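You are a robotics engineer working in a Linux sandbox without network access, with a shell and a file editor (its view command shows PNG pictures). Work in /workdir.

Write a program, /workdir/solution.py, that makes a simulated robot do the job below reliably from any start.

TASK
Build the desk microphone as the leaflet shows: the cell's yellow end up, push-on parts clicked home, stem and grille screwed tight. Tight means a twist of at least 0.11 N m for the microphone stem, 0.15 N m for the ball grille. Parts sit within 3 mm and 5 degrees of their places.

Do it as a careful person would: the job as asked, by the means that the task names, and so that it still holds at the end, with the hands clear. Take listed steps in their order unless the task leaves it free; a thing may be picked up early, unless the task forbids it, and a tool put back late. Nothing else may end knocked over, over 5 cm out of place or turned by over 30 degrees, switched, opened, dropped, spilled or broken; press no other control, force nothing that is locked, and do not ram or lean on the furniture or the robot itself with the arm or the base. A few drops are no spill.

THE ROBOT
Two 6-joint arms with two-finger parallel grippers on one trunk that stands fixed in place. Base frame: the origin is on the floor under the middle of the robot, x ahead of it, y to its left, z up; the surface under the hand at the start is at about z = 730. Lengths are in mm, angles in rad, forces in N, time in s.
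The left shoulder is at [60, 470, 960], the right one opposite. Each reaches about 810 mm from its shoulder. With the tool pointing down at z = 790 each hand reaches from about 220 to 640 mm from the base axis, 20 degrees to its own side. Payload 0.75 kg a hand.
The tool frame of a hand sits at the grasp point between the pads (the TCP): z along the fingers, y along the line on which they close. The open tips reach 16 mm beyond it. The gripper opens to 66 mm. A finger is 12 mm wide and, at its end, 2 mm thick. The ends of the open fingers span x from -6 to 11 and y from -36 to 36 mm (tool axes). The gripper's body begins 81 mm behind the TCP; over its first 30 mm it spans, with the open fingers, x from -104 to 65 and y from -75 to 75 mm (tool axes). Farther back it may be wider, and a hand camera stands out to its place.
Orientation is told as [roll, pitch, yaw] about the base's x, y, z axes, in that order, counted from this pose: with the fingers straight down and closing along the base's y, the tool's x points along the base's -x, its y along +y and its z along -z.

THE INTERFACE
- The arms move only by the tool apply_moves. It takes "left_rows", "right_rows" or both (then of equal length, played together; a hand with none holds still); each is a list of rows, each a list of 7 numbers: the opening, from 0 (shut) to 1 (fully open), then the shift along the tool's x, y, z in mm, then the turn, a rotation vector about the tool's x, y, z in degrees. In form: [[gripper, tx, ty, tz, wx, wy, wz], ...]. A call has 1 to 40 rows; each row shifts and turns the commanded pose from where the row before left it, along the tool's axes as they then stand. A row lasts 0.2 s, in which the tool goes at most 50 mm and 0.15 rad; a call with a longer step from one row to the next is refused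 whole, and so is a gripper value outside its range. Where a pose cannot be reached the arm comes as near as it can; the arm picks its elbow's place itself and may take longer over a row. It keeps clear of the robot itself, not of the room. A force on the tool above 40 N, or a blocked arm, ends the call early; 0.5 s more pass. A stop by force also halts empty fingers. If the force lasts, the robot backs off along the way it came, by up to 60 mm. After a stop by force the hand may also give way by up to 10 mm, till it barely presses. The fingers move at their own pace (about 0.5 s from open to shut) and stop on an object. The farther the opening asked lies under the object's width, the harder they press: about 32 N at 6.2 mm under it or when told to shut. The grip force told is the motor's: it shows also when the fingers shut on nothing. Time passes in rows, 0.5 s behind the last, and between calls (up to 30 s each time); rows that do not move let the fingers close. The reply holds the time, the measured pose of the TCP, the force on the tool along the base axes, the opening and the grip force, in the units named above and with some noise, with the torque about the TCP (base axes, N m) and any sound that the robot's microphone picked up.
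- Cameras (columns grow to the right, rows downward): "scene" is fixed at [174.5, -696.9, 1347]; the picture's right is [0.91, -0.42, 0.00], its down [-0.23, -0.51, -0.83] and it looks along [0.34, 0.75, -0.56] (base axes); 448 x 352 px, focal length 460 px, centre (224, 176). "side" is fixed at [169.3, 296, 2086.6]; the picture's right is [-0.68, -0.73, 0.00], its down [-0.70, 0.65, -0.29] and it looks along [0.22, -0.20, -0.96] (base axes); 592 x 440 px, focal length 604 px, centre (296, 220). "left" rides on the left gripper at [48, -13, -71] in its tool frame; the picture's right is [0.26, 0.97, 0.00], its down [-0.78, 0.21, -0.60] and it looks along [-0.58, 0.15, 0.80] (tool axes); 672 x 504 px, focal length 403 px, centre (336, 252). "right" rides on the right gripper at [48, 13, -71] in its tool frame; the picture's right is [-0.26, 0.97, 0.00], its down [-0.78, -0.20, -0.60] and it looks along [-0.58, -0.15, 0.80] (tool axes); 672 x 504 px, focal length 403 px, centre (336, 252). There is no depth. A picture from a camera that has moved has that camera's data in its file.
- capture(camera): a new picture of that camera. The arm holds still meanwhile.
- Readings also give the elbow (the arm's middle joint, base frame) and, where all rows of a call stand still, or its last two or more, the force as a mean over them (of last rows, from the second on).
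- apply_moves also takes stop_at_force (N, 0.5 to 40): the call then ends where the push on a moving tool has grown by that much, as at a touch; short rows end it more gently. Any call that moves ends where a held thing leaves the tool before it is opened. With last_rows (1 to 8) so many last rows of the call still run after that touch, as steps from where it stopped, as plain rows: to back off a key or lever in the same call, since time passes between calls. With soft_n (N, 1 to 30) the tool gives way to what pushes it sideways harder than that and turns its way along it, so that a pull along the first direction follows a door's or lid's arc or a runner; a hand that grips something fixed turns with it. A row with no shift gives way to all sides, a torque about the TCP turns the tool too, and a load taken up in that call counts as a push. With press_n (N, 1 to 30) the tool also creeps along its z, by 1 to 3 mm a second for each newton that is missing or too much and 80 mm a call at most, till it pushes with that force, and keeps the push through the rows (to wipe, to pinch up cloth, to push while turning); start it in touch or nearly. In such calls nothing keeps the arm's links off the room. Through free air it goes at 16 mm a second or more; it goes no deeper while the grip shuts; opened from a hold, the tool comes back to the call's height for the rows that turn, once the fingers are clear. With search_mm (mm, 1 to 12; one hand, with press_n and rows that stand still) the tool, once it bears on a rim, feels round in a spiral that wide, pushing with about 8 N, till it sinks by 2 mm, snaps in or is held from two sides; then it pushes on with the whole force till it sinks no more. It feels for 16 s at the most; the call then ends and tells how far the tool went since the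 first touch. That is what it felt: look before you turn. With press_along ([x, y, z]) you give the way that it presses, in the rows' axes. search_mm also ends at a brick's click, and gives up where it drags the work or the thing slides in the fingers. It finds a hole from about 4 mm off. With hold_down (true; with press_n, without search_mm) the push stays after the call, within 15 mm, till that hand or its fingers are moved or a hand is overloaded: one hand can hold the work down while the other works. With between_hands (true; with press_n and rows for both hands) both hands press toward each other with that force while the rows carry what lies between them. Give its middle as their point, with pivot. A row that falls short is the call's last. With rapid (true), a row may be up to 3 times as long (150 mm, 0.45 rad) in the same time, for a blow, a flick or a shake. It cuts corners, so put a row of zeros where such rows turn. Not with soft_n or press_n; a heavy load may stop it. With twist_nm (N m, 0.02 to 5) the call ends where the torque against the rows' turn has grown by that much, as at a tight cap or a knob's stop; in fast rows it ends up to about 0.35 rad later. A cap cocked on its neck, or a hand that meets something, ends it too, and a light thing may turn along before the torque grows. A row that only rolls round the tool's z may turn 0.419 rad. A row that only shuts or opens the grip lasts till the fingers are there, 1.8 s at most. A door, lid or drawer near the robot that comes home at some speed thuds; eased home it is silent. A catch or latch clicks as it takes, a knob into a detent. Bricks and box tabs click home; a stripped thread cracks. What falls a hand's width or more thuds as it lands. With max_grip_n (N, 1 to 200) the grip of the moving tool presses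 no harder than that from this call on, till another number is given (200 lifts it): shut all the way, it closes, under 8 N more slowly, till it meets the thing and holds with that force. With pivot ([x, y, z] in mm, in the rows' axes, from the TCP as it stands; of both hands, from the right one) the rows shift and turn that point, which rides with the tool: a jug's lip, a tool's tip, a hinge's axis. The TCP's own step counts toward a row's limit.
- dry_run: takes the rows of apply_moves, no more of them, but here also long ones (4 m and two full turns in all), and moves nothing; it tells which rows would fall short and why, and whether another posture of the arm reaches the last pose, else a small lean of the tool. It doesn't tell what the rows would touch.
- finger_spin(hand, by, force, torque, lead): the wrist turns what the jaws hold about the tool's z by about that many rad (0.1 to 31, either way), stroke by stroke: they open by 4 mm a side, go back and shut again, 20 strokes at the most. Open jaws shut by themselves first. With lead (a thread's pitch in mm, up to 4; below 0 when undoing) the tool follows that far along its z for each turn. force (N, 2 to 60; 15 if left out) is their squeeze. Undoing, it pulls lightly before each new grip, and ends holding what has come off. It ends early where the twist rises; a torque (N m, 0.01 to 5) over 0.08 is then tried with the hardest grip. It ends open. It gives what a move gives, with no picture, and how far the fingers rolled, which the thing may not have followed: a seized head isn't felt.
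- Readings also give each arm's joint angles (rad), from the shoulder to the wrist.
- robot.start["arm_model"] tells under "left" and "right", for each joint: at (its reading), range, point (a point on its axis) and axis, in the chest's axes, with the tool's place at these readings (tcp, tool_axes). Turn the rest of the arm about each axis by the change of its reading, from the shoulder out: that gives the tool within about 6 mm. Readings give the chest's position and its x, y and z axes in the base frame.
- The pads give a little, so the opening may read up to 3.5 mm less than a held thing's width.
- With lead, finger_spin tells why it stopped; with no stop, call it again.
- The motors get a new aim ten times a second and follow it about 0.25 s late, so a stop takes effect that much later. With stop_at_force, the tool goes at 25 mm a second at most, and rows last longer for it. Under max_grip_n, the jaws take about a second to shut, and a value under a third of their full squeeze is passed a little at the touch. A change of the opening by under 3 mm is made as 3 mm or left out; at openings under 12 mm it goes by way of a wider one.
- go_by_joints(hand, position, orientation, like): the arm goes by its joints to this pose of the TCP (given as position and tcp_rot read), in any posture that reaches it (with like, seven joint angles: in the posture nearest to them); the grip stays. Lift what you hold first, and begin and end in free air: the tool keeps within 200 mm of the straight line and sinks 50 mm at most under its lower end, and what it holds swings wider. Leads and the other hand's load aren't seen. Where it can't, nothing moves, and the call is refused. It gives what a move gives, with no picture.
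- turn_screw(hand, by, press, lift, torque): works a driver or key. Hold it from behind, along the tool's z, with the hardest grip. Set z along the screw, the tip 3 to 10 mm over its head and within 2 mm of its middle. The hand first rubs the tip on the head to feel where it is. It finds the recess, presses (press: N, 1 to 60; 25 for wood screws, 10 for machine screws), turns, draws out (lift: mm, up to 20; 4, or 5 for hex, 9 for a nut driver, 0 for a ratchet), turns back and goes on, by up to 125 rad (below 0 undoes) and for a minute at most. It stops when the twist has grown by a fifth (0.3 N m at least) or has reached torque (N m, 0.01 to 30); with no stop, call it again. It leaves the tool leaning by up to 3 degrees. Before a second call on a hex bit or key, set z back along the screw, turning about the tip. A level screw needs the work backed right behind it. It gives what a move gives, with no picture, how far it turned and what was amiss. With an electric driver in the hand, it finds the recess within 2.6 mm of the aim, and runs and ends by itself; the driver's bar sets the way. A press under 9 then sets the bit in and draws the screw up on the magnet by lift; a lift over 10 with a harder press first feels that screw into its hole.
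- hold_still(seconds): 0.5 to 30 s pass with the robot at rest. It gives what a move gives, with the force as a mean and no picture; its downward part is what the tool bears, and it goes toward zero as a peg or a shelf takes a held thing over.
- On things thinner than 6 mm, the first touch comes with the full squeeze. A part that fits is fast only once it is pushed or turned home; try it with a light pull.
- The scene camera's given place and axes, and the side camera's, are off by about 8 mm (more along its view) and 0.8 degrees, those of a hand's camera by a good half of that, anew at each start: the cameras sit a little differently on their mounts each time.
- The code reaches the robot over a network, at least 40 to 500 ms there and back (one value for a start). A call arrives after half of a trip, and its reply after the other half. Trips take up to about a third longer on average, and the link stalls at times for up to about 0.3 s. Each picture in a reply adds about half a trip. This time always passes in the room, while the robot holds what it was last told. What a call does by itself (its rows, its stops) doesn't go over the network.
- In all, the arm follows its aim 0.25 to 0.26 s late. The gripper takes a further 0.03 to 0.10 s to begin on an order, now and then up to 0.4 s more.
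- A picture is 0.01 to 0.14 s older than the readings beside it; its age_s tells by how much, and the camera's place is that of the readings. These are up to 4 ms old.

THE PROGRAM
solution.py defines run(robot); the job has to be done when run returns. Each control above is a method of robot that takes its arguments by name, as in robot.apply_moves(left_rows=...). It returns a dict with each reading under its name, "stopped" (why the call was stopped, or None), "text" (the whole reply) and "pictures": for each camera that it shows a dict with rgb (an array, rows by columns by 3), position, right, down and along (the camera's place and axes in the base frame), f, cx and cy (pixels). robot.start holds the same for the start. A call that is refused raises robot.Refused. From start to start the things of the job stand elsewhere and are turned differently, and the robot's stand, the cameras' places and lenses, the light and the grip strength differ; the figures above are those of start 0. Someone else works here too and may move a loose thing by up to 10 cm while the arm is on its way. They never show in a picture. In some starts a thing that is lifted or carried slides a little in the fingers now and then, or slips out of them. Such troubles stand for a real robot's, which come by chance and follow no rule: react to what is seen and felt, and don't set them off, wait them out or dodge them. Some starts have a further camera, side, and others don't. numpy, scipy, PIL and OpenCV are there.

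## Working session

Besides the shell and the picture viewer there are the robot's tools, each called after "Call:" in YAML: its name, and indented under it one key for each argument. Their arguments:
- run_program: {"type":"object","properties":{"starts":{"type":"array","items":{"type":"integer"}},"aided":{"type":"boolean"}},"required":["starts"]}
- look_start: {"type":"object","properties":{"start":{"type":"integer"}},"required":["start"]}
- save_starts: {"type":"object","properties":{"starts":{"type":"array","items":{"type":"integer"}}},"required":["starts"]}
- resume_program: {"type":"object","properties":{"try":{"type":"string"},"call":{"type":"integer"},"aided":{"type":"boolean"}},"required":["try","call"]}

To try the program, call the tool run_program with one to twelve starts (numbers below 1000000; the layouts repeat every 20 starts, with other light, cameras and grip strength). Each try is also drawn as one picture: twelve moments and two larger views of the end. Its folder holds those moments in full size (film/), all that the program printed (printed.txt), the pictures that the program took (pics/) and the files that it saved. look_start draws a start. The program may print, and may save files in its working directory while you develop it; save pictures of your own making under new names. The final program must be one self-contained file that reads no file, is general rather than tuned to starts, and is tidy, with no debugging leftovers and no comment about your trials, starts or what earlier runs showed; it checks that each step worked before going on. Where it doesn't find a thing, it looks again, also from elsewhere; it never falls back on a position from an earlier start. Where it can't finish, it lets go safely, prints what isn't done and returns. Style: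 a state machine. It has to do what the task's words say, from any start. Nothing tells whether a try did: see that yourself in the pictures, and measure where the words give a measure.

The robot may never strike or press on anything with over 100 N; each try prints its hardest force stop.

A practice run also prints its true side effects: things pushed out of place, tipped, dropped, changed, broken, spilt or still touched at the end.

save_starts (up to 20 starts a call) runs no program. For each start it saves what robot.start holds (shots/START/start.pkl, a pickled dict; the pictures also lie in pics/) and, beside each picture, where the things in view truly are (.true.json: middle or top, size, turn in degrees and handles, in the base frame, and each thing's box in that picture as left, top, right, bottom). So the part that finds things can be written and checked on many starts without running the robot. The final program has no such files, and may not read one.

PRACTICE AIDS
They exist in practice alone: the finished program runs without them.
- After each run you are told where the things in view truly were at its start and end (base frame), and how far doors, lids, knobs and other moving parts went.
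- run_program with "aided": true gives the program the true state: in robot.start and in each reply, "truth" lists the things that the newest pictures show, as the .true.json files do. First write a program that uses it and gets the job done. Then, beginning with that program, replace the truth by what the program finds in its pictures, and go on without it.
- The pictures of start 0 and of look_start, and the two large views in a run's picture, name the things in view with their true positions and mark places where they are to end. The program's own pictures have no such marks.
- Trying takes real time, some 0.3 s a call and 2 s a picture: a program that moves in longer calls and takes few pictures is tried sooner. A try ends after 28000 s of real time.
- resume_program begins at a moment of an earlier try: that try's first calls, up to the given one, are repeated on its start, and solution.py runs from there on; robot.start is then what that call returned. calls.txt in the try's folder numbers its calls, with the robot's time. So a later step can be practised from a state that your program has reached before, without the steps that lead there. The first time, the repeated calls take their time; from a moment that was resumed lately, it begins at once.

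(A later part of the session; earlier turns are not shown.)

View /workdir/v/b5050.png

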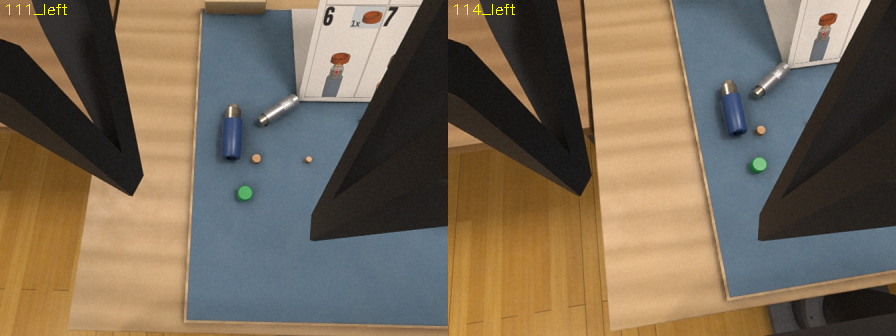

